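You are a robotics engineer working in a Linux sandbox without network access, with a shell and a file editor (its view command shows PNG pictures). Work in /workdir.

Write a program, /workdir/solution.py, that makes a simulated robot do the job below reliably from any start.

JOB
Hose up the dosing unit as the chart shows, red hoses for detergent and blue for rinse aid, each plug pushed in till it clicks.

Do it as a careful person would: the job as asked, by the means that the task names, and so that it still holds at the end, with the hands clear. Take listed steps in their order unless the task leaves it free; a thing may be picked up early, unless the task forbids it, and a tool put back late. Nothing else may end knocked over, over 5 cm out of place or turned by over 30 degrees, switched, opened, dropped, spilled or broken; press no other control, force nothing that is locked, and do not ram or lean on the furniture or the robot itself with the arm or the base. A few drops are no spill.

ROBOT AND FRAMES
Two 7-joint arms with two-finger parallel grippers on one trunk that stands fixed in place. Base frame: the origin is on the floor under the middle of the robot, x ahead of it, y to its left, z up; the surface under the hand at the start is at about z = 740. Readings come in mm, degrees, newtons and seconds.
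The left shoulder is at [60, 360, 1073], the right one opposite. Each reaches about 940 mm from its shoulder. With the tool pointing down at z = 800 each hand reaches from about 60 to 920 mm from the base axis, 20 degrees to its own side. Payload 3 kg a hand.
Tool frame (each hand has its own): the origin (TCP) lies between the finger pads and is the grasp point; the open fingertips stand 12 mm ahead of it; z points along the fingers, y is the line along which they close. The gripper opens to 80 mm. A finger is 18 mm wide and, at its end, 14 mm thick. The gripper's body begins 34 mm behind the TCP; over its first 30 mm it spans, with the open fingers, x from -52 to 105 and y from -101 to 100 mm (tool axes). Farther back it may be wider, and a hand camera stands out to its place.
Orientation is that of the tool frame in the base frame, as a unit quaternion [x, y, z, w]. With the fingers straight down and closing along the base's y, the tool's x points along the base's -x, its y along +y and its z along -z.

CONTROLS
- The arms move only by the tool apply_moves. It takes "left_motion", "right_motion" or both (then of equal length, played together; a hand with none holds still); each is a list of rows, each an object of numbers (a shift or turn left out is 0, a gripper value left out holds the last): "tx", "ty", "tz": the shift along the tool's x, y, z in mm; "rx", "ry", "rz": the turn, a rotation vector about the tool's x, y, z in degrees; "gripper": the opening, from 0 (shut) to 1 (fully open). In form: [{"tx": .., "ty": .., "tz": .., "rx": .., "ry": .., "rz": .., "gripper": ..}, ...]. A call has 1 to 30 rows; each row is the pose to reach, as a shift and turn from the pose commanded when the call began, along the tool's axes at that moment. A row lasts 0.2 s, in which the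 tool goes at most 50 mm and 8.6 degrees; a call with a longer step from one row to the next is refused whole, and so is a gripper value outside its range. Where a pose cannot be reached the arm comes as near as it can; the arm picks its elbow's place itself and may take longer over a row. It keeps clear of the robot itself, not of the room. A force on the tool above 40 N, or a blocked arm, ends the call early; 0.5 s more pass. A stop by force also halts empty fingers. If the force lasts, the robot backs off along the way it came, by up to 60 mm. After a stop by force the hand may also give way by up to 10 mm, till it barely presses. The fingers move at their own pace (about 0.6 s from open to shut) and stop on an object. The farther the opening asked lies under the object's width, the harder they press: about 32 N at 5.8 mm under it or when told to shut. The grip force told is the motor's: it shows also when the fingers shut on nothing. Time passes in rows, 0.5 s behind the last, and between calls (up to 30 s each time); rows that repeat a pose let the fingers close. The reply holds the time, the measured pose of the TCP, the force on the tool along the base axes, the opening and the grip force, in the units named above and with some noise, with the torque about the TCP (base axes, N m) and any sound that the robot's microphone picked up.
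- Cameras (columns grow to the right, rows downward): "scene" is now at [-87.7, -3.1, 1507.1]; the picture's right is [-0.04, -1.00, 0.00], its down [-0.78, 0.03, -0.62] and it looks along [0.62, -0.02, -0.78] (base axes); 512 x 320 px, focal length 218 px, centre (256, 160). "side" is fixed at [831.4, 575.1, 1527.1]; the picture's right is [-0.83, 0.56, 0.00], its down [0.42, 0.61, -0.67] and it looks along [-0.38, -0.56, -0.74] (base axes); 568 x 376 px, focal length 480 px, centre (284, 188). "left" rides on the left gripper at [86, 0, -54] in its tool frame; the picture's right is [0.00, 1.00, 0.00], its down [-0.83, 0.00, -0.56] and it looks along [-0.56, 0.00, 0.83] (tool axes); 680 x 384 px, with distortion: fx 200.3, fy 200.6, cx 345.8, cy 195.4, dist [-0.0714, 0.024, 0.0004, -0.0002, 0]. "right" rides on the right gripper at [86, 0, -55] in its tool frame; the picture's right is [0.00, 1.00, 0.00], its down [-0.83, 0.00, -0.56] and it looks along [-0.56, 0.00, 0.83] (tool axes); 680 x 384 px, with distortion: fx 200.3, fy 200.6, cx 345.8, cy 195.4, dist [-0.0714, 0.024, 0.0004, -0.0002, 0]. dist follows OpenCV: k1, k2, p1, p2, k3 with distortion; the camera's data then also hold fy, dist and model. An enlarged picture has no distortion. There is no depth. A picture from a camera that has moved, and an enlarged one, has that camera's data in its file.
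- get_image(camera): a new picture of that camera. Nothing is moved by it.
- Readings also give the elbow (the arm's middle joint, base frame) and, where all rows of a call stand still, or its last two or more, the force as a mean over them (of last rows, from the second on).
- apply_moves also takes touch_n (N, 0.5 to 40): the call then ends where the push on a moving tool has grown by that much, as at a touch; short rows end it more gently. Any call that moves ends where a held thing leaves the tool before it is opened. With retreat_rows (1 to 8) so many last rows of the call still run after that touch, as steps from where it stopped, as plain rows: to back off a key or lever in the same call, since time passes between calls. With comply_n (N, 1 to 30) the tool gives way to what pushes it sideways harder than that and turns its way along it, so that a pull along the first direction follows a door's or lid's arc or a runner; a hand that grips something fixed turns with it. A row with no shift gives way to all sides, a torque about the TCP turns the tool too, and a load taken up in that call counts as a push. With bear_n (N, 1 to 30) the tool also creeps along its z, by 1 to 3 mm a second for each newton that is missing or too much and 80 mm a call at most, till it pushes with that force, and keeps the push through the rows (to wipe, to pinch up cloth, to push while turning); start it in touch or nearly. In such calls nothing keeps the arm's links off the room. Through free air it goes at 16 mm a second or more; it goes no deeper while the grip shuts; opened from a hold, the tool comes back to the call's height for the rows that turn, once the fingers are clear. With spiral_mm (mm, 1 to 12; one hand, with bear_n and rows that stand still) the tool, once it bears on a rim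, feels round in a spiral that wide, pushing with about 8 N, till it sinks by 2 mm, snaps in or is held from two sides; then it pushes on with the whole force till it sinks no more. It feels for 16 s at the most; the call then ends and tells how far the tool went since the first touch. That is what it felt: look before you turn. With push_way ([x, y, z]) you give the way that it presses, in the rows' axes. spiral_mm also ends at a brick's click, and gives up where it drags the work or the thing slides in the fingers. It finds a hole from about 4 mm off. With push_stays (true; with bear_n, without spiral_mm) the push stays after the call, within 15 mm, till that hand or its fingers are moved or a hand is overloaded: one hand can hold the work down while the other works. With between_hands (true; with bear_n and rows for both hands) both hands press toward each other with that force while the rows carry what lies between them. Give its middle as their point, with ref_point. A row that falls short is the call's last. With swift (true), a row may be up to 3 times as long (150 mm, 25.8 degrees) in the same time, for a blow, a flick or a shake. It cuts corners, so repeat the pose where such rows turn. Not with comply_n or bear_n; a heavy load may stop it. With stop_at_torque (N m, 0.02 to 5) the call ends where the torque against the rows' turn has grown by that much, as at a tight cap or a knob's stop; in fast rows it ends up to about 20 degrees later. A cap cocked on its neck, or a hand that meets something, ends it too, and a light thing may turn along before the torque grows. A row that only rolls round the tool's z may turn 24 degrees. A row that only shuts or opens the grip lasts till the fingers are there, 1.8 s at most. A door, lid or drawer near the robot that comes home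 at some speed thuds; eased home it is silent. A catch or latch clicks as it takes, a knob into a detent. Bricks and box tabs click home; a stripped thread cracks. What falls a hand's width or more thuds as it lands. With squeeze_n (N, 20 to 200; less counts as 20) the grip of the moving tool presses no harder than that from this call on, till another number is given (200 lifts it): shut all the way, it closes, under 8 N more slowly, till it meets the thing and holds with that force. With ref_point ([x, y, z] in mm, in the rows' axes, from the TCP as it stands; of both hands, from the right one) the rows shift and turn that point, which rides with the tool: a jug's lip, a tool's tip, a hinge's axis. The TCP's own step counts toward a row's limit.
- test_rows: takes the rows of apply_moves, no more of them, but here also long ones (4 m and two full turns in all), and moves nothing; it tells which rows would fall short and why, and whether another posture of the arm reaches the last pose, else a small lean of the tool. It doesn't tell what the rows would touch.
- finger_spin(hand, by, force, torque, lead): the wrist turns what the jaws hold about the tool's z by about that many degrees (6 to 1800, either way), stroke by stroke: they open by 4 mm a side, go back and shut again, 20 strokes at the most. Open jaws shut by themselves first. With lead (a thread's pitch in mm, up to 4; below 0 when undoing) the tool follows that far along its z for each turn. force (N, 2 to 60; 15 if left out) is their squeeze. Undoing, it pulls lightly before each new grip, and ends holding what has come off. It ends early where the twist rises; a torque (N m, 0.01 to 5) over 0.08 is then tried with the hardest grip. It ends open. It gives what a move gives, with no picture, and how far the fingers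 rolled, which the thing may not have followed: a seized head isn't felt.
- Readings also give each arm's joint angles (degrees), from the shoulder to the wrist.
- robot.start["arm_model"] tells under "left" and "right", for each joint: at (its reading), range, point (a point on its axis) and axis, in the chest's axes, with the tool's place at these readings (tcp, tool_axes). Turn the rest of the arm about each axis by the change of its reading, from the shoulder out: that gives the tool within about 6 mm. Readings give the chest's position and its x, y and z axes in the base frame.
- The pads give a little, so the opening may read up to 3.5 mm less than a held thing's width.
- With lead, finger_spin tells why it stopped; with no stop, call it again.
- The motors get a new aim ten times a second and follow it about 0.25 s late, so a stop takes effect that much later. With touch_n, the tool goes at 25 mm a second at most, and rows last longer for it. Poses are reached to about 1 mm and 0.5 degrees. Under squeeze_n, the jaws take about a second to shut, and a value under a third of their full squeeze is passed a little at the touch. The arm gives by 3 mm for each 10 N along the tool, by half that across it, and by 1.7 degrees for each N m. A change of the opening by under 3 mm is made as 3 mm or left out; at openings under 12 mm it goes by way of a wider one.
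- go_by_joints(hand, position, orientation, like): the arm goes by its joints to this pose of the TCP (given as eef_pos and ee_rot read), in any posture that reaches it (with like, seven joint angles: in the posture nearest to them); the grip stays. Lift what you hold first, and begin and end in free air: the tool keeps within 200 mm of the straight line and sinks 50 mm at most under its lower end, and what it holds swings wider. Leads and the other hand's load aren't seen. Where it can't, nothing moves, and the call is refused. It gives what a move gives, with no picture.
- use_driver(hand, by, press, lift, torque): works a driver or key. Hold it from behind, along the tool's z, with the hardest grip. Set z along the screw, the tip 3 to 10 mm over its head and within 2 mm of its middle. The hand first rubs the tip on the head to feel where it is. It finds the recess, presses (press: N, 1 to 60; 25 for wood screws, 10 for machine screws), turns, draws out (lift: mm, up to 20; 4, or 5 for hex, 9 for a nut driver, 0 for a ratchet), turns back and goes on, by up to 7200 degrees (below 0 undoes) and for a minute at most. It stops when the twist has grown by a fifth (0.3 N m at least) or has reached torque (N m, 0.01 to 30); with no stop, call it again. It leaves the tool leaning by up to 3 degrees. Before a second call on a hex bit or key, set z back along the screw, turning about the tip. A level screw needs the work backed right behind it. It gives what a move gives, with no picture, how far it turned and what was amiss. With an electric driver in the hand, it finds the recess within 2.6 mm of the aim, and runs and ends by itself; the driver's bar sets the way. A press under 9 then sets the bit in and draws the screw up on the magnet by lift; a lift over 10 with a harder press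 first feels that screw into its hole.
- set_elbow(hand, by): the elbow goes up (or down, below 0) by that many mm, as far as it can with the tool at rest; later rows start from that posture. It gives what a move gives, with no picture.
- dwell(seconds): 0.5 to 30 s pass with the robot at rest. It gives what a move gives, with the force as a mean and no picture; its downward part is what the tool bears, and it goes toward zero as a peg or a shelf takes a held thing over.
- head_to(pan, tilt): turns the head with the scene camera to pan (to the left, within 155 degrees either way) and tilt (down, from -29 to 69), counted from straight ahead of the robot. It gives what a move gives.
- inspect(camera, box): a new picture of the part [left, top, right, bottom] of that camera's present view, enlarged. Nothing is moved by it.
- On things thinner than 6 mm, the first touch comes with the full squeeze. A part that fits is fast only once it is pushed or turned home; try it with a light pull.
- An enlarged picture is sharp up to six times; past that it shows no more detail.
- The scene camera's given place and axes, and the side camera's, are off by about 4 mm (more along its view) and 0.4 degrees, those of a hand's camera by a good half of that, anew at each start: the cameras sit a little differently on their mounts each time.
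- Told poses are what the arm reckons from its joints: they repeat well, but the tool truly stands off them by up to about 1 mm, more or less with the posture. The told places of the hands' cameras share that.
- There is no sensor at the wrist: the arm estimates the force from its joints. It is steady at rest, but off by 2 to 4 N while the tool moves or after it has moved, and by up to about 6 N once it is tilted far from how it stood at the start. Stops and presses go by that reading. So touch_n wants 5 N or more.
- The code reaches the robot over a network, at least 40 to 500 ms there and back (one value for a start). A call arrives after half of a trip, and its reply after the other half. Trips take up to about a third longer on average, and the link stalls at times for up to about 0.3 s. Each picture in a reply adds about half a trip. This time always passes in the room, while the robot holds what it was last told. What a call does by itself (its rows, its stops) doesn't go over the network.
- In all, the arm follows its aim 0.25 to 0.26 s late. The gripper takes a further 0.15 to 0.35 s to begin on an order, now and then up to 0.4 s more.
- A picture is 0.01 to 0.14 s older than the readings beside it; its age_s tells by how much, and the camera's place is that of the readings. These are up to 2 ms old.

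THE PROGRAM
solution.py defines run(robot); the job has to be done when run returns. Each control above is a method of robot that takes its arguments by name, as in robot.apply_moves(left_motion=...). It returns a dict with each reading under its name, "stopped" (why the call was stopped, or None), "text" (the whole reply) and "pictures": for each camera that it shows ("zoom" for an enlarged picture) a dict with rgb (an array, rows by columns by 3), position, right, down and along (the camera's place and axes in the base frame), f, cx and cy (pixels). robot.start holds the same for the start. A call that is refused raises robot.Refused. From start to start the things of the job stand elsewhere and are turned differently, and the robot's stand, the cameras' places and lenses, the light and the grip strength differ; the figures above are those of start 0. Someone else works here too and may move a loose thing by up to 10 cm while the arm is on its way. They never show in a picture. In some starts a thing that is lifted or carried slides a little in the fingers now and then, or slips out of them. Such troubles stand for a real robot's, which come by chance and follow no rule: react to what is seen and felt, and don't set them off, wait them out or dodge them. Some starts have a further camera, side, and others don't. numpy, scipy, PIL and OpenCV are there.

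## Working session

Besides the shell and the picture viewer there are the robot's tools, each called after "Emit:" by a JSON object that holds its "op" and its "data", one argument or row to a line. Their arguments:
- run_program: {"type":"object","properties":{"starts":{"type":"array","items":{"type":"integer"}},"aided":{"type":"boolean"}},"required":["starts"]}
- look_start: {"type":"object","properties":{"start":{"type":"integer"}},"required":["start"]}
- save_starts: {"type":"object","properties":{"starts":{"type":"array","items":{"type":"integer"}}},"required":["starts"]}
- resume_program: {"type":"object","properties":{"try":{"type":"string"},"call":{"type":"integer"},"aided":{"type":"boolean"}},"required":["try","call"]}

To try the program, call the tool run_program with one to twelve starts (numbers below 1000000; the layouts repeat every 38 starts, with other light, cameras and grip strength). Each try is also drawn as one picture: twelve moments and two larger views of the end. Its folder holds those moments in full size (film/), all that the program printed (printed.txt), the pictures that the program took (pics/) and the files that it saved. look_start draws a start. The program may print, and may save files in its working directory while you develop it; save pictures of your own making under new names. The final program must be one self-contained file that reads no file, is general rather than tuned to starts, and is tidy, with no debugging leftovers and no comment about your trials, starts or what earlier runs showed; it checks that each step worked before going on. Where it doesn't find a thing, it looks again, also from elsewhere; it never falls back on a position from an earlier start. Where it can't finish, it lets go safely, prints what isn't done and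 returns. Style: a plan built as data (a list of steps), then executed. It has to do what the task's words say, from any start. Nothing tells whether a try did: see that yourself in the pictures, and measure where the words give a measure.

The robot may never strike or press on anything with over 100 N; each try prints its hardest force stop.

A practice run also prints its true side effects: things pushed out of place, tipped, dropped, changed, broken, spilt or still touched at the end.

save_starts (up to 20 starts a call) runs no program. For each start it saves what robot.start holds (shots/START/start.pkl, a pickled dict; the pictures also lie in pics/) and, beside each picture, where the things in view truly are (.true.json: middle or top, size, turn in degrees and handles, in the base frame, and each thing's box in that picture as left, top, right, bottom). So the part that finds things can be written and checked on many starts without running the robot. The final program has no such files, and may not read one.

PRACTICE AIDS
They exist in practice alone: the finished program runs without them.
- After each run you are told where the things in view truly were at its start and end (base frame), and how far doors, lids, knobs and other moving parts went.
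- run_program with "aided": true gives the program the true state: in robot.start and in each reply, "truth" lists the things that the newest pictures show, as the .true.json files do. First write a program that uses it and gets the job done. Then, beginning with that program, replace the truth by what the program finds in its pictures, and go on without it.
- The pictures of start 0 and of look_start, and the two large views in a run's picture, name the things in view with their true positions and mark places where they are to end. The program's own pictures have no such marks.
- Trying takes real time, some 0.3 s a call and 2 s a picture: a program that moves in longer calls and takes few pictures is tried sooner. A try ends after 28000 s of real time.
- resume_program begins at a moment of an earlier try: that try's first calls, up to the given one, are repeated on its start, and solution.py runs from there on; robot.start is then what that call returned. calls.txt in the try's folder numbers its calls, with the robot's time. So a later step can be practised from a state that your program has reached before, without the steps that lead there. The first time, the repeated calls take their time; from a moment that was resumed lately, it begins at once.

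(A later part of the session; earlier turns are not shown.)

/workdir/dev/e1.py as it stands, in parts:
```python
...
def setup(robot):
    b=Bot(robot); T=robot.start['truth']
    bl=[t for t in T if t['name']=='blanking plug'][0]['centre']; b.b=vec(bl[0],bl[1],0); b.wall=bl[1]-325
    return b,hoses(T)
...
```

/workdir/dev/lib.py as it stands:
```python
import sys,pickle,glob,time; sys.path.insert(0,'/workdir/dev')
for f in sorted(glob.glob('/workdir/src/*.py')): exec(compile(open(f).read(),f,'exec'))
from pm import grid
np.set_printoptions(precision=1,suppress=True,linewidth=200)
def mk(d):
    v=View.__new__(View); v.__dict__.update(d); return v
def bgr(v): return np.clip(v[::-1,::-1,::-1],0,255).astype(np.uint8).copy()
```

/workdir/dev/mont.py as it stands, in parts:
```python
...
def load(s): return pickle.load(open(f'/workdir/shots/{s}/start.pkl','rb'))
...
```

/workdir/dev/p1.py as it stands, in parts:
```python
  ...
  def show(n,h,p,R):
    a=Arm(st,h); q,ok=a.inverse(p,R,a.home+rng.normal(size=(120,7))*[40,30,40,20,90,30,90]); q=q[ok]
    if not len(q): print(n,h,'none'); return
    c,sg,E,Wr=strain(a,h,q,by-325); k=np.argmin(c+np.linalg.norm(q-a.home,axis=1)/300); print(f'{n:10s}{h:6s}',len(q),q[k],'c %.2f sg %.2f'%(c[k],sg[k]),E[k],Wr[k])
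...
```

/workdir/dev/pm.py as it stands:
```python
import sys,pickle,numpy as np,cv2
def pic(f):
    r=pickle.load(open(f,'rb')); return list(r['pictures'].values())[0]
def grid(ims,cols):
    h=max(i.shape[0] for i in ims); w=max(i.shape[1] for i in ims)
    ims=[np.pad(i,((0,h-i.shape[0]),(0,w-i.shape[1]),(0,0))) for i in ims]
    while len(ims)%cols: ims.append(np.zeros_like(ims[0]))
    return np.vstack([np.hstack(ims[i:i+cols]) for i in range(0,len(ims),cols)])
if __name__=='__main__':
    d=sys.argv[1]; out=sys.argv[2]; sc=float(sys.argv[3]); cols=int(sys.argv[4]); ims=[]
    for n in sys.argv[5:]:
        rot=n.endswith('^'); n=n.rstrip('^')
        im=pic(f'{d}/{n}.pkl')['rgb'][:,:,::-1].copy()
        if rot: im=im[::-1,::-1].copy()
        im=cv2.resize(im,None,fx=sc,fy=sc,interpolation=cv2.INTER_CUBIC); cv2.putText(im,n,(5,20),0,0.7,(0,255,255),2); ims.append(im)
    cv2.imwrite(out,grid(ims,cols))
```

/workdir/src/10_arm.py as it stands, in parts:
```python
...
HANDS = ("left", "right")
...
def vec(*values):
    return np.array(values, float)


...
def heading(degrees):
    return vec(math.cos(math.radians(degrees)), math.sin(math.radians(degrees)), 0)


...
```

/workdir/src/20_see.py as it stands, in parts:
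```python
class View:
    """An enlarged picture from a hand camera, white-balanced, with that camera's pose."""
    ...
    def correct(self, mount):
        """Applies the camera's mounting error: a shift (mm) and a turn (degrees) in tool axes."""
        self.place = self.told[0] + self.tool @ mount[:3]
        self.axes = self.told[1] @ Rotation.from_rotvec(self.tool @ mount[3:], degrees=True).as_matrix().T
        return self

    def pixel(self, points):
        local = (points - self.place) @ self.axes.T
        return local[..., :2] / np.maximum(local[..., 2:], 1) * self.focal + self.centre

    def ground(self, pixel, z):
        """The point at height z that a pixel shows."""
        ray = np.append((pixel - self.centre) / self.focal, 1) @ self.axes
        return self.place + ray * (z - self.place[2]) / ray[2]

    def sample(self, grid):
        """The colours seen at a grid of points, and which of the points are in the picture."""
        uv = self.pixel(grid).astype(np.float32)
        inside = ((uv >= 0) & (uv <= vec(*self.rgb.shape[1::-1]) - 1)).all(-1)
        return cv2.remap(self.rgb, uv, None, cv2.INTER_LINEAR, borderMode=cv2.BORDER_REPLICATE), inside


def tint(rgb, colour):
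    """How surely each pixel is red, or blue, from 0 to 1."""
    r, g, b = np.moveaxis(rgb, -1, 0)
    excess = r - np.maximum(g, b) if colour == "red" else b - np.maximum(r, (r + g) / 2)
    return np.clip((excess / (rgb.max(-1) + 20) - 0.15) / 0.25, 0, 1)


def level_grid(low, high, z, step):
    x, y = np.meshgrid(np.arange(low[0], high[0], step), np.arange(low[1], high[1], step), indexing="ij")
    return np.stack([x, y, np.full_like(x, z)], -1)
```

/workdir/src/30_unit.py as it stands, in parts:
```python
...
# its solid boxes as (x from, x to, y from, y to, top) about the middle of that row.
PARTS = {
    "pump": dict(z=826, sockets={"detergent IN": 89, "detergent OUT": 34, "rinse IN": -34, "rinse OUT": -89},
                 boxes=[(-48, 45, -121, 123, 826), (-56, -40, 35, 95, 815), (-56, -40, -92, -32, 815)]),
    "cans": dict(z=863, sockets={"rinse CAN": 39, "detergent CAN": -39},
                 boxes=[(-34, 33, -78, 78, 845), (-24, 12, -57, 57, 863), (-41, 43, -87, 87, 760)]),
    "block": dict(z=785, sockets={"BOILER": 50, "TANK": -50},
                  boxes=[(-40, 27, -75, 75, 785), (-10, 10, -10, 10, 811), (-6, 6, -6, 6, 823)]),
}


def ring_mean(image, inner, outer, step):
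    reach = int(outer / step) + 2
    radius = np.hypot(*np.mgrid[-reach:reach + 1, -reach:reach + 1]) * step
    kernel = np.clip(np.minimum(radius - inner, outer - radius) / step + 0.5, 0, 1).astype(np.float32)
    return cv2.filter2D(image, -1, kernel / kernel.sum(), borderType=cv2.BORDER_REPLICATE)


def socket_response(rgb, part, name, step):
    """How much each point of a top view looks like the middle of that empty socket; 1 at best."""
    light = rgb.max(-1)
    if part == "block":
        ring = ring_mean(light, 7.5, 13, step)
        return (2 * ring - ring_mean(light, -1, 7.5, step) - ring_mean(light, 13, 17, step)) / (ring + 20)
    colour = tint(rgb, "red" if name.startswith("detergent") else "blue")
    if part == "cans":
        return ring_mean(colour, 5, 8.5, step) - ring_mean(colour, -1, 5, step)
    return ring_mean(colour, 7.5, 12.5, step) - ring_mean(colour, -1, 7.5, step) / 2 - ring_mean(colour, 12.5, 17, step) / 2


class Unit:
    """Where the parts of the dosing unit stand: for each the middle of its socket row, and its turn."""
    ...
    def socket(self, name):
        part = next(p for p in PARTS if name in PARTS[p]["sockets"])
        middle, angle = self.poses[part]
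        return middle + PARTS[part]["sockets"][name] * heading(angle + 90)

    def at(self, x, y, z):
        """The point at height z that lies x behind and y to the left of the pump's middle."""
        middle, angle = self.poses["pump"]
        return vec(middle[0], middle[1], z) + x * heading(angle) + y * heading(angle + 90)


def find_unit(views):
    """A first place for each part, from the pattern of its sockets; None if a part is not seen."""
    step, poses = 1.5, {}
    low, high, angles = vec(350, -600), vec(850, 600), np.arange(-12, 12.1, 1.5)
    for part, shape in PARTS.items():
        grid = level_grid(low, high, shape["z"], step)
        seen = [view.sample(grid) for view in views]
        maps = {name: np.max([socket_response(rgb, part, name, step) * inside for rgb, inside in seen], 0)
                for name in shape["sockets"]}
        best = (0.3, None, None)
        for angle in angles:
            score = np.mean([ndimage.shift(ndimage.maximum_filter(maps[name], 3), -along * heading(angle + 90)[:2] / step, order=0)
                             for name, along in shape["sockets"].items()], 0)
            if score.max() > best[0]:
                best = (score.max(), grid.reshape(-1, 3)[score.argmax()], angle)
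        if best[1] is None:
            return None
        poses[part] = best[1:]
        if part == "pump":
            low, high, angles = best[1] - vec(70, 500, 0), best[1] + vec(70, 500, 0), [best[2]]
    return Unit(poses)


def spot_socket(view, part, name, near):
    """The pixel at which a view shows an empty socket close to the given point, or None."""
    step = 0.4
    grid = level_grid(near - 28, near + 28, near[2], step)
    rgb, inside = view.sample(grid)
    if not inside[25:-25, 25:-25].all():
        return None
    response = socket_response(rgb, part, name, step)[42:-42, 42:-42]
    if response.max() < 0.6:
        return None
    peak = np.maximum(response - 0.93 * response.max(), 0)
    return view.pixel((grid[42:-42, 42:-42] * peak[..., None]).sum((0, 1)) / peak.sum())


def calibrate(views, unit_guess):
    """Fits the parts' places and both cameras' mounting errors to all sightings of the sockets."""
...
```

View /workdir/view/a.png

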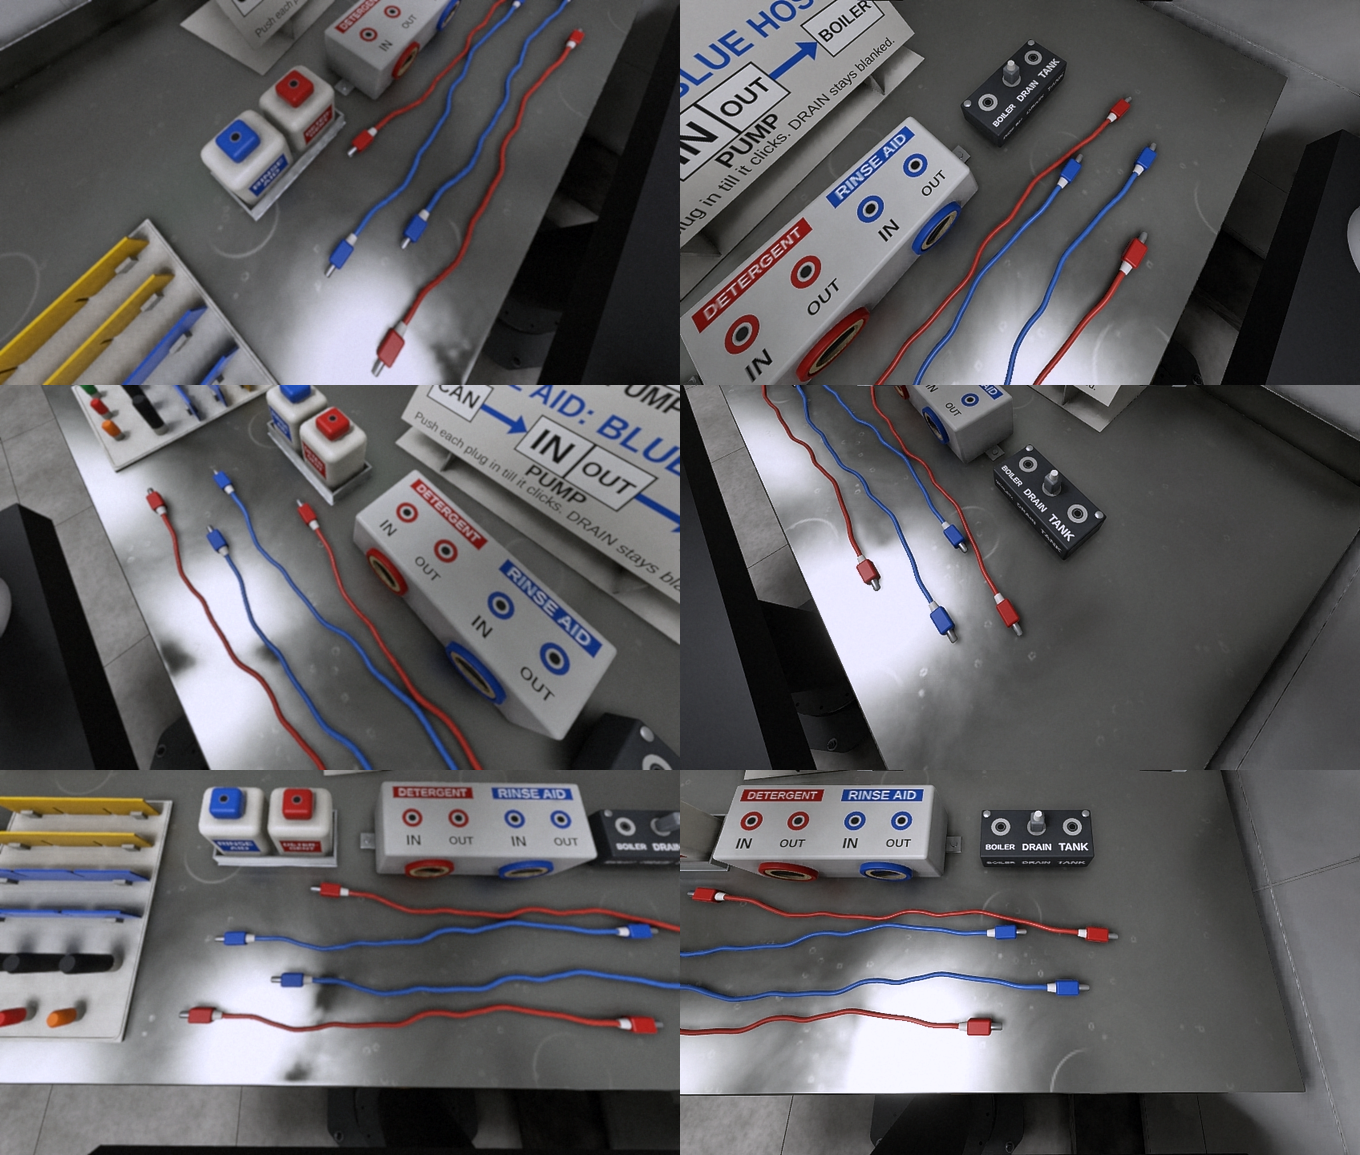

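```bash
cd /workdir; python3 - <<'E'
s=open('src/30_unit.py').read()
s=s.replace("""        return ring_mean(colour, 5, 8.5, step) - ring_mean(colour, -1, 5, step)
""","""        ring = ring_mean(light, 5, 9, step)
        return 1.5 * ring_mean(colour, 5, 9, step) * (ring - ring_mean(light, -1, 5, step)) / (ring + 20)
""").replace("response.max() < 0.6","response.max() < 0.5")
open('src/30_unit.py','w').write(s)
E
python3 - <<'E'
exec(open('dev/lib.py').read())
names=[(p,n) for p in PARTS for n in PARTS[p]['sockets']]; obs=[]; init=[]
for i,s in enumerate(range(12,18)):
    d=pickle.load(open(f'runs/011_start{s}/data.pkl','rb')); b=vec(*[t for t in d['truth'] if t['name']=='blanking plug'][0]['centre'][:2],0)
    u=find_unit([mk(v) for v in d['first']]); vs=[mk(v) for v in d['views']]
    init=[u.socket(n)-b for p,n in names]
    for v in vs:
        for j,(p,n) in enumerate(names):
            px=spot_socket(v,p,n,u.socket(n))
            if px is not None: obs.append((i,v,j,px,b))
    uu,m=calibrate(vs,u); print(s,[((p-b).round(1).tolist(),round(float(a),1)) for p,a in uu.poses.values()],m)
print(np.bincount([o[2] for o in obs]))
def f(x):
    P=x[:24].reshape(8,3); M=x[24:].reshape(6,2,6); r=[]; done=set()
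    for i,v,j,px,b in obs:
        if id(v) not in done: v.correct(M[i,HANDS.index(v.hand)]); done.add(id(v))
        r.append((v.ground(px,P[j,2])-P[j]-b)[:2]/0.5)
    return np.concatenate(r+[(M/vec(2,2,2,.25,.25,.25)).ravel()])
r=least_squares(f,np.r_[np.ravel(init),np.zeros(72)],loss='soft_l1',f_scale=2); print(r.x[:24].reshape(8,3)); print('rms',np.std(r.fun[:2*len(obs)])*.5); np.set_printoptions(precision=2); print(r.x[24:].reshape(12,6))
E
```

```text
12 [([-11.0, 256.2, 826.4], 0.2), ([-9.4, 518.1, 863.1], 0.1), ([0.7, -1.3, 784.4], 0.0)] {'left': array([-1.7,  0.1,  2.4,  0.3,  0.1,  0. ]), 'right': array([ 5.9,  3.7, -1.4,  0.3, -0.6,  0.2])}
13 [([-10.4, 257.1, 826.5], 0.0), ([-8.3, 519.2, 863.2], -0.0), ([0.9, -0.8, 783.9], -0.1)] {'left': array([-2.4, -1.3,  2.5,  0.2, -0. ,  0.3]), 'right': array([ 5.5,  4.2, -1.3,  0.7, -0.5,  0.3])}
14 [([-9.5, 257.4, 826.1], 0.1), ([-8.1, 519.6, 863.1], 0.1), ([1.9, 0.0, 784.4], -0.0)] {'left': array([ 1.9,  3.1, -1.3,  0.4,  0.2, -0.5]), 'right': array([ 6.5,  5.3, -2.9,  0.7, -0.8,  0.2])}
15 [([-10.3, 256.8, 826.1], 0.0), ([-8.5, 518.6, 863.0], 0.1), ([0.9, -0.4, 784.1], -0.1)] {'left': array([-2.2,  3. ,  0.2,  0.1,  0.1,  0.1]), 'right': array([ 5.2,  4.5, -1.8,  0.8, -0.6,  0.1])}
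16 [([-9.4, 256.6, 826.3], 0.3), ([-8.9, 519.1, 863.2], 0.4), ([2.8, -1.0, 785.0], 0.2)] {'left': array([-3. ,  1.7,  1.6,  0.2, -0.1, -0.2]), 'right': array([ 4.6,  3.3,  1.5,  0.5, -0.7,  0. ])}
17 [([-10.4, 255.8, 826.3], 0.0), ([-8.3, 517.5, 862.8], -0.0), ([0.5, -1.6, 784.9], -0.1)] {'left': array([-5.2, -2. ,  2.4, -0.1, -0.1,  0.3]), 'right': array([ 5.8,  4.4, -2. ,  0.3, -0.5,  0.3])}
[30 24 24 26 12 18 24 18]
[[-10.2 345.  825.5]
 [-10.1 289.1 825.2]
 [ -9.9 221.2 825. ]
 [ -9.7 165.  824.6]
 [ -8.4 559.6 862.6]
 [ -8.3 479.7 862.5]
 [  0.4  47.8 784.4]
 [  0.3 -48.4 784.7]]
rms 0.29346682564191834
[[-0.61 -0.74 -0.35  0.08  0.19 -0.12]
 [-0.01  0.17 -0.53 -0.12  0.03 -0.09]
 [-0.41 -2.02  0.99  0.19 -0.04  0.21]
 [-0.58  0.13  0.26  0.3   0.05  0.  ]
 [ 4.58  2.39 -2.41  0.33  0.04 -0.33]
 [ 0.65 -0.2  -0.79  0.06 -0.17 -0.12]
 [ 0.07  2.41 -1.75  0.    0.01 -0.  ]
 [-0.45  0.35 -0.69  0.31 -0.04 -0.2 ]
 [-1.6   1.13  0.02 -0.05 -0.09 -0.08]
 [ 0.35 -1.77  4.85 -0.19 -0.24 -0.23]
 [-2.93 -2.76  0.65 -0.31 -0.14  0.07]
 [ 0.39  0.61 -1.16 -0.16  0.12 -0.11]]
```

```bash
cd /workdir; python3 - <<'E'
s=open('src/30_unit.py').read()
a=s.index('PARTS = {'); b=s.index('def ring_mean')
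s=s[:a]+'''PARTS = {
    "pump": dict(z=825, sockets={"detergent IN": 90, "detergent OUT": 34, "rinse IN": -34, "rinse OUT": -90},
                 boxes=[(-48, 45, -122, 122, 825), (-57, -40, 33, 93, 815), (-57, -40, -93, -33, 815)]),
    "cans": dict(z=862.5, sockets={"rinse CAN": 40, "detergent CAN": -40},
                 boxes=[(-34, 33, -78, 78, 845), (-24, 12, -58, 58, 863), (-41, 43, -87, 87, 760)]),
    "block": dict(z=785, sockets={"BOILER": 48, "TANK": -48},
                  boxes=[(-40, 27, -74, 74, 785), (-10, 10, -10, 10, 811), (-6, 6, -6, 6, 823)]),
}
# What stands around the unit, about the pump's middle: the parts tray, the strip with the chart, the side wall.
WALL = -580
SURROUNDINGS = [(-275, 100, 422, 700, 825), (85, 200, -350, 450, 1070), (-500, 200, WALL - 100, WALL, 1500)]


'''+s[b:]
s=s.replace('''

def find_unit''','''
    def solids(self):
        """The corners of every box that the hands must keep off, the four upper ones first."""
        for part, (middle, angle) in self.poses.items():
            for x0, x1, y0, y1, top in PARTS[part]["boxes"] + (SURROUNDINGS if part == "pump" else []):
                yield np.array([vec(middle[0], middle[1], z) + x * heading(angle) + y * heading(angle + 90)
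                                for z in (top, TABLE) for x, y in ((x0, y0), (x0, y1), (x1, y1), (x1, y0))])


def find_unit''')
open('src/30_unit.py','w').write(s)
E
cat > src/40_hose.py <<'E'
COLOURS = ("red", "blue")
HOSE_LENGTH = 480
PLUG_Z = TABLE + 8.5
COLLAR_END = 24


class Plug:
    """A plug that lies on the table: the middle of its body, and the way its nose points."""

    def __init__(self, colour, x, y, angle):
        self.colour, self.centre, self.angle = colour, vec(x, y, PLUG_Z), angle
        self.tip, self.across = heading(angle), heading(angle + 90)

    def outline(self, points, eye):
        """Signed distance of points from the body's outline as it is seen from `eye`."""
        ray = (self.centre - eye) / (self.centre[2] - eye[2])
        offset = points - self.centre
        offset = (offset - offset[..., 2:] * ray)[..., :2]
        edges = np.array([21 * self.tip[:2], 12 * self.across[:2], 12 * ray[:2] + 1e-6])
        normals = edges[:, ::-1] * (1, -1) / np.linalg.norm(edges, axis=1, keepdims=True)
        return (np.abs(offset @ normals.T) - np.abs(normals @ edges.T).sum(1) / 2).max(-1) - 2.5


class Hose:
    """A traced hose: its plugs that were found, and its path from the first of them."""

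    def __init__(self, plugs, path):
        self.colour, self.plugs, self.path = plugs[0].colour, plugs, path
        self.covered = False


class Scene:
    """A top view of the table made from hand-camera pictures, with the plugs that lie on it."""

    def __init__(self, views, dosing, low, high, step):
        self.views, self.dosing, self.step = views, dosing, step
        self.grid = level_grid(low, high, TABLE + 4, step)
        self.rgb = np.zeros(self.grid.shape, np.float32)
        nearest = np.full(self.grid.shape[:2], np.inf)
        for view in views:
            rgb, inside = view.sample(self.grid)
            distance = np.where(inside & ~self.hidden_from(view), np.linalg.norm(self.grid - view.place, axis=2), np.inf)
            self.rgb[distance < nearest] = rgb[distance < nearest]
            nearest = np.minimum(nearest, distance)
        self.unseen = np.isinf(nearest)
        self.tints = {colour: tint(self.rgb, colour) for colour in COLOURS}
        self.plugs = [plug for colour in COLOURS for plug in self.find_plugs(colour)]

    def cell(self, points):
        return (points[..., :2] - self.grid[0, 0, :2]) / self.step

    def read(self, image, points, order=1):
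        return ndimage.map_coordinates(image, np.moveaxis(self.cell(points), -1, 0), order=order, mode="nearest")

    def fill(self, image, points, value):
        outline = cv2.convexHull(np.round(self.cell(points)[:, ::-1]).astype(np.int32))
        return cv2.fillConvexPoly(image, outline, value)

    def hidden_from(self, view):
        mask = np.zeros(self.grid.shape[:2], np.uint8)
        for corners in self.dosing.solids():
            rays = corners - view.place
            depth = np.maximum(-rays[:, 2:], 20)
            self.fill(mask, view.place + rays * (view.place[2] - TABLE - 4) / depth, 1)
        return ndimage.binary_dilation(mask, iterations=round(1.5 / self.step))

    def nearest_view(self, point):
        return min(self.views, key=lambda view: np.linalg.norm(view.place - point))

    def find_plugs(self, colour):
        mask = ndimage.binary_closing(self.tints[colour] > 0.5)
        depth = ndimage.gaussian_filter(ndimage.distance_transform_edt(mask) * self.step, 2 / self.step)
        peaks = (depth == ndimage.maximum_filter(depth, round(12 / self.step))) & (depth > 5)
        plugs = []
        for score, plug in sorted((self.fit_plug(colour, p) for p in self.grid[peaks][:40]), key=lambda f: -f[0]):
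            if score > 0.62 and all(np.linalg.norm(plug.centre - other.centre) > 14 for other in plugs):
                plugs.append(plug)
        return plugs

    def fit_plug(self, colour, near):
        """The plug that best explains the coloured patch at a point, and how well, from 0 to 1."""
        view = self.nearest_view(near)
        grid = level_grid(near - 44, near + 44, PLUG_Z, max(0.7, self.step * 0.7))
        rgb = view.sample(grid)[0]
        shade, light = tint(rgb, colour), rgb.min(-1)

        def patch(plug, image, along, across):
            points = plug.centre + np.reshape(along, (-1, 1, 1)) * plug.tip + np.reshape(across, (-1, 1)) * plug.across
            return ndimage.map_coordinates(image, np.moveaxis((points - grid[0, 0])[..., :2], -1, 0) / (grid[1, 0, 0] - grid[0, 0, 0]), order=1)

        def likeness(plug):
            body = patch(plug, shade, [-10, -5, 0, 5, 10], [-6, 0, 6]).mean()
            collar = 1 - patch(plug, shade, [-21, -19], [-2, 2]).mean()
            white = np.clip(patch(plug, light, [-21, -19], [-2, 2]).mean() / (patch(plug, light, [-5, 5], [-5, 5]).mean() + 15) - 1, 0, 1)
            hose = patch(plug, shade, [-29, -33, -37], [-3, 0, 3]).max(1).mean()
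            nose = 1 - patch(plug, shade, [19, 22, 25], [0]).mean()
            return body * (0.35 * collar + 0.2 * white + 0.3 * hose + 0.15 * nose)

        def misfit(x):
            distance = Plug(colour, *x).outline(grid[::2, ::2], view.place).ravel()
            return (np.clip(0.5 - distance / 3, 0, 1) - shade[::2, ::2].ravel()) * np.clip(3 - distance / 2, 0.0, 1)

        start = view.ground(view.pixel(near), PLUG_Z)
        angle = max(range(0, 360, 10), key=lambda a: likeness(Plug(colour, start[0], start[1], a)))
        window = np.linalg.norm(grid[::2, ::2] - start, axis=2).ravel() < 24
        fit = least_squares(lambda x: (np.clip(0.5 - Plug(colour, *x).outline(grid[::2, ::2], view.place).ravel() / 3, 0, 1) - shade[::2, ::2].ravel())[window],
                            [start[0], start[1], angle], x_scale=[1, 1, 5], max_nfev=15)
        plug = Plug(colour, *fit.x)
        return likeness(plug), plug

    def trace(self, plug):
        """Follows the hose from a plug by beam search: the possible paths, and their scores, step by step."""
        own = ndimage.gaussian_filter(self.tints[plug.colour], 2 / self.step)
        other = np.maximum(sum(self.tints.values()) - self.tints[plug.colour], self.unseen)
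        evidence = np.maximum(np.minimum(own, 0.9), 0.4 * other)
        paths = (plug.centre - COLLAR_END * plug.tip)[None, None] * (1, 1, 0) + (0, 0, TABLE + 3)
        angles, scores, stages = np.radians([plug.angle + 180]), np.zeros(1), []
        bends = np.radians(np.arange(-21, 22, 7))
        for _ in range(round((HOSE_LENGTH + 30) / 8)):
            parent = np.repeat(np.arange(len(paths)), len(bends))
            angles = (angles[:, None] + bends).ravel()
            stride = 8 * np.column_stack([np.cos(angles), np.sin(angles), 0 * angles])
            ends = paths[parent, -1] + stride
            scores = (scores[:, None] - 2.0 * bends ** 2).ravel() + (self.read(evidence, ends) + self.read(evidence, ends - stride / 2)) / 2
            order = np.argsort(-scores)
            cells = np.column_stack([ends[:, :2] / 3, angles / 0.2]).round().astype(np.int64) @ (10 ** 8, 10 ** 4, 1)
            keep = order[np.sort(np.unique(cells[order], return_index=True)[1])[:500]]
            paths = np.concatenate([paths[parent[keep]], ends[keep, None]], 1)
            angles, scores = angles[keep], scores[keep]
            stages.append((paths, scores))
        return stages

    def find_hoses(self):
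        """Pairs up the plugs by tracing; a plug whose other end is not seen gives a hose with one plug."""
        traces = {plug: self.trace(plug) for plug in self.plugs}
        links = []
        for plug, stages in traces.items():
            for mate in self.plugs:
                if mate is not plug and mate.colour == plug.colour:
                    for paths, scores in stages[-8:]:
                        miss = np.linalg.norm((paths[:, -1] - mate.centre + COLLAR_END * mate.tip)[:, :2], axis=1)
                        along = (paths[:, -1] - paths[:, -2]) @ mate.tip / 8
                        steps = paths.shape[1] - 1
                        merit = scores / steps - np.maximum(miss - 4, 0) / 40 - (1 - along) / 2 - abs(8 * steps - HOSE_LENGTH) / 200
                        links.append((merit.max(), plug, mate, paths[merit.argmax()]))
        hoses, free = [], list(self.plugs)
        for merit, plug, mate, path in sorted(links, key=lambda link: -link[0]):
            if merit > 0.45 and plug in free and mate in free:
                hoses.append(Hose([plug, mate], path))
                free = [p for p in free if p not in (plug, mate)]
        for plug in free:
            path = traces[plug][-5][0][0]
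            seen = np.cumsum(self.read(self.tints[plug.colour], path) - 0.5)
            hoses.append(Hose([plug], path[:max(2, seen.argmax() + 1)]))
        for hose in hoses:
            hose.covered = self.is_covered(hose, hoses)
        return hoses

    def is_covered(self, hose, hoses):
        """Whether another hose or plug may lie across this one."""
        fine = resample(np.vstack([hose.plugs[0].centre, hose.path] + [p.centre for p in hose.plugs[1:]]), 1.5)
        above = self.read(self.tints[COLOURS[1 - COLOURS.index(hose.colour)]], fine) > 0.5
        above &= self.read(self.tints[hose.colour], fine) < 0.4
        alike = [other.path for other in hoses if other is not hose and other.colour == hose.colour]
        return above.sum() >= 2 or any(cKDTree(fine[:, :2]).query(resample(path, 1.5)[:, :2])[0].min() < 3 for path in alike)

    def relief(self, without=None, margin=0):
        """The height of what stands or lies on the table, leaving out a plug or a whole hose."""
        lying = np.maximum(*self.tints.values()) > 0.5
        gone = [] if without is None else without.plugs if isinstance(without, Hose) else [without]
        for plug in gone:
            lying &= plug.outline(self.grid, self.nearest_view(plug.centre).place) > 1.5 + self.step
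        if isinstance(without, Hose):
            lying[lying] = cKDTree(resample(without.path, 2)[:, :2]).query(self.grid[lying][:, :2])[0] > 5.5
        heights = np.where(ndimage.binary_opening(lying), TABLE + 6, TABLE).astype(np.float32)
        for plug in self.plugs:
            if plug not in gone:
                for half_length, half_width, top in ((26, 5, 14), (13, 9, 17)):
                    corners = [plug.centre + a * half_length * plug.tip + b * half_width * plug.across for a in (1, -1) for b in (1, -1)]
                    self.fill(heights, np.array(corners), TABLE + top)
        fixed = np.zeros_like(heights)
        for corners in sorted(self.dosing.solids(), key=lambda c: c[0, 2]):
            self.fill(fixed, corners, corners[0, 2] + 4)
        return np.maximum(heights, ndimage.maximum_filter(fixed, 2 * round((4 + margin) / self.step) + 1))


def resample(path, spacing):
    run = np.append(0, np.cumsum(np.linalg.norm(np.diff(path, axis=0), axis=1)))
    return np.column_stack([np.interp(np.arange(0, run[-1] + 1e-6, spacing), run, axis) for axis in path.T])


E
cat > dev/show.py <<'E'
def draw(sc,hoses,label=''):
    im=np.clip(sc.rgb[:,:,::-1],0,255).astype(np.uint8).copy(); k=sc.step/1.1; im=cv2.resize(im,None,fx=k,fy=k)
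    P=lambda p: tuple(np.round((sc.cell(p)[::-1]+.5)*k-.5).astype(int).tolist())
    for i,h in enumerate(hoses):
        col=[(0,255,255),(0,255,0),(255,255,0),(255,0,255),(255,255,255)][i%5]
        for p in h.path: cv2.circle(im,P(p),2 if h.covered else 1,col,-1)
        for p in h.plugs: cv2.line(im,P(p.centre),P(p.centre+30*p.tip),col,2)
    for p in sc.plugs: cv2.circle(im,P(p.centre),4,(255,255,255),1)
    im=im[::-1,::-1].copy(); cv2.putText(im,label,(5,25),0,0.8,(0,255,255),2); return im
def datasets():
    for s in range(12):
        d=pickle.load(open(f'/workdir/runs/006_start{s}/data.pkl','rb')); vs=[View(d[h+'A'],h,d[h+'A']['tool'][1]) for h in HANDS]
        u,m=calibrate(vs,find_unit(vs)); yield s,vs,u
    for s in range(12,18):
        d=pickle.load(open(f'/workdir/runs/011_start{s}/data.pkl','rb')); vs=[mk(v) for v in d['views']]
        u,m=calibrate(vs,find_unit([mk(v) for v in d['first']])); yield s,vs[-2:],u
E
python3 - <<'E'
exec(open('dev/lib.py').read()); exec(open('dev/show.py').read())
D=[(s,[v.__dict__ for v in vs],u.poses) for s,vs,u in datasets()]; pickle.dump(D,open('dev/D.pkl','wb'))
E
cat > dev/v2.py <<'E'
exec(open('dev/lib.py').read()); exec(open('dev/show.py').read())
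import stats
ims={}
for s,vs,po in pickle.load(open('dev/D.pkl','rb')):
    vs=[mk(v) for v in vs]; u=Unit(po); t=time.time(); sc=Scene(vs,u,u.at(-345,-520,0),u.at(20,450,0),1.5); t1=time.time(); H=sc.find_hoses()
    T=[(c,a) for n,pr in stats.plugs(s)[1] for c,a in pr]; e=[]
    for p in sc.plugs:
        c,a=min(T,key=lambda t:np.linalg.norm(t[0]-p.centre)); e.append('%.0f/%.0f'%(np.linalg.norm((c-p.centre)[:2]),np.degrees(np.arccos(min(1,a@p.tip)))))
    print(s,len(sc.plugs),' '.join(e),[(h.colour[0],len(h.plugs),len(h.path),int(h.covered)) for h in H],'%.1f %.1f'%(t1-t,time.time()-t1))
    ims[s]=draw(sc,H,str(s))
cv2.imwrite('view/a.png',grid([ims[int(a)] for a in sys.argv[1:]],2))
E
python3 dev/v2.py 0 1 2 4 5 13 16 17
```

```text
0 8 1/2 2/1 3/2 3/3 1/2 2/1 2/2 2/3 [('r', 2, 61, 1), ('b', 2, 61, 0), ('r', 2, 61, 0), ('b', 2, 61, 1)] 0.2 0.5
1 7 2/0 4/3 3/0 1/2 1/3 2/2 2/1 [('r', 2, 61, 0), ('b', 2, 61, 1), ('r', 2, 62, 1), ('b', 1, 54, 1)] 0.2 0.3
2 8 3/5 1/0 3/1 3/0 3/2 3/0 2/1 2/2 [('r', 2, 61, 0), ('b', 2, 61, 0), ('b', 2, 61, 1), ('r', 2, 61, 1)] 0.2 0.4
3 8 1/2 2/1 2/2 1/1 2/1 2/0 2/1 2/2 [('r', 2, 61, 0), ('b', 2, 62, 0), ('b', 2, 61, 0), ('r', 2, 61, 0)] 0.2 0.4
4 8 2/0 2/2 1/2 2/0 2/3 2/1 2/2 2/3 [('r', 2, 61, 0), ('b', 2, 61, 0), ('b', 2, 61, 1), ('r', 2, 62, 1)] 0.2 0.4
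5 8 3/1 3/0 2/3 2/1 4/2 3/1 3/0 4/0 [('b', 2, 62, 0), ('r', 2, 61, 0), ('b', 2, 62, 1), ('r', 2, 61, 0)] 0.2 0.4
6 8 1/2 1/1 1/1 2/1 1/1 0/2 1/1 0/2 [('r', 2, 61, 0), ('b', 2, 61, 0), ('b', 2, 61, 1), ('r', 2, 61, 0)] 0.2 0.4
7 8 3/1 4/2 3/3 1/2 3/2 2/0 3/0 1/1 [('r', 2, 61, 0), ('b', 2, 61, 0), ('b', 2, 61, 0), ('r', 2, 61, 0)] 0.2 0.4
8 8 3/1 2/2 3/2 3/2 2/2 3/2 2/0 2/2 [('r', 2, 61, 0), ('b', 2, 61, 0), ('b', 2, 61, 0), ('r', 2, 61, 0)] 0.2 0.4
9 8 4/2 4/3 3/2 3/3 4/1 4/1 3/2 3/2 [('r', 2, 61, 0), ('b', 2, 61, 0), ('b', 2, 61, 0), ('r', 2, 61, 0)] 0.2 0.4
10 8 4/2 3/1 4/3 2/2 3/1 4/1 4/0 3/2 [('r', 2, 61, 0), ('b', 2, 61, 0), ('r', 2, 61, 0), ('b', 2, 61, 1)] 0.1 0.4
11 8 1/1 4/0 2/3 5/1 6/1 2/1 1/1 4/2 [('r', 2, 61, 0), ('b', 2, 61, 0), ('r', 2, 61, 0), ('b', 2, 61, 0)] 0.2 0.4
12 8 1/2 2/1 1/2 3/1 2/2 2/1 0/2 2/2 [('r', 2, 61, 0), ('b', 2, 61, 0), ('b', 2, 61, 0), ('r', 2, 61, 0)] 0.2 0.4
13 8 1/0 2/1 1/2 1/1 2/1 0/0 2/1 2/3 [('b', 2, 61, 0), ('r', 2, 61, 0), ('r', 2, 61, 0), ('b', 2, 62, 1)] 0.2 0.4
14 8 1/4 1/1 2/5 1/1 1/1 2/2 1/1 1/1 [('r', 2, 61, 0), ('b', 2, 61, 0), ('b', 2, 61, 0), ('r', 2, 61, 0)] 0.2 0.4
15 8 0/1 2/1 0/3 2/3 2/2 1/1 2/1 1/1 [('r', 2, 61, 0), ('b', 2, 61, 0), ('b', 2, 61, 0), ('r', 2, 61, 0)] 0.2 0.4
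16 8 2/3 2/4 3/1 3/3 1/2 2/1 1/1 2/3 [('r', 2, 62, 1), ('b', 2, 61, 1), ('b', 2, 61, 0), ('r', 2, 61, 0)] 0.2 0.4
17 8 1/2 3/0 1/1 1/2 2/1 1/4 0/0 1/0 [('r', 2, 61, 0), ('b', 2, 61, 1), ('b', 2, 61, 0), ('r', 2, 61, 0)] 0.2 0.4
```

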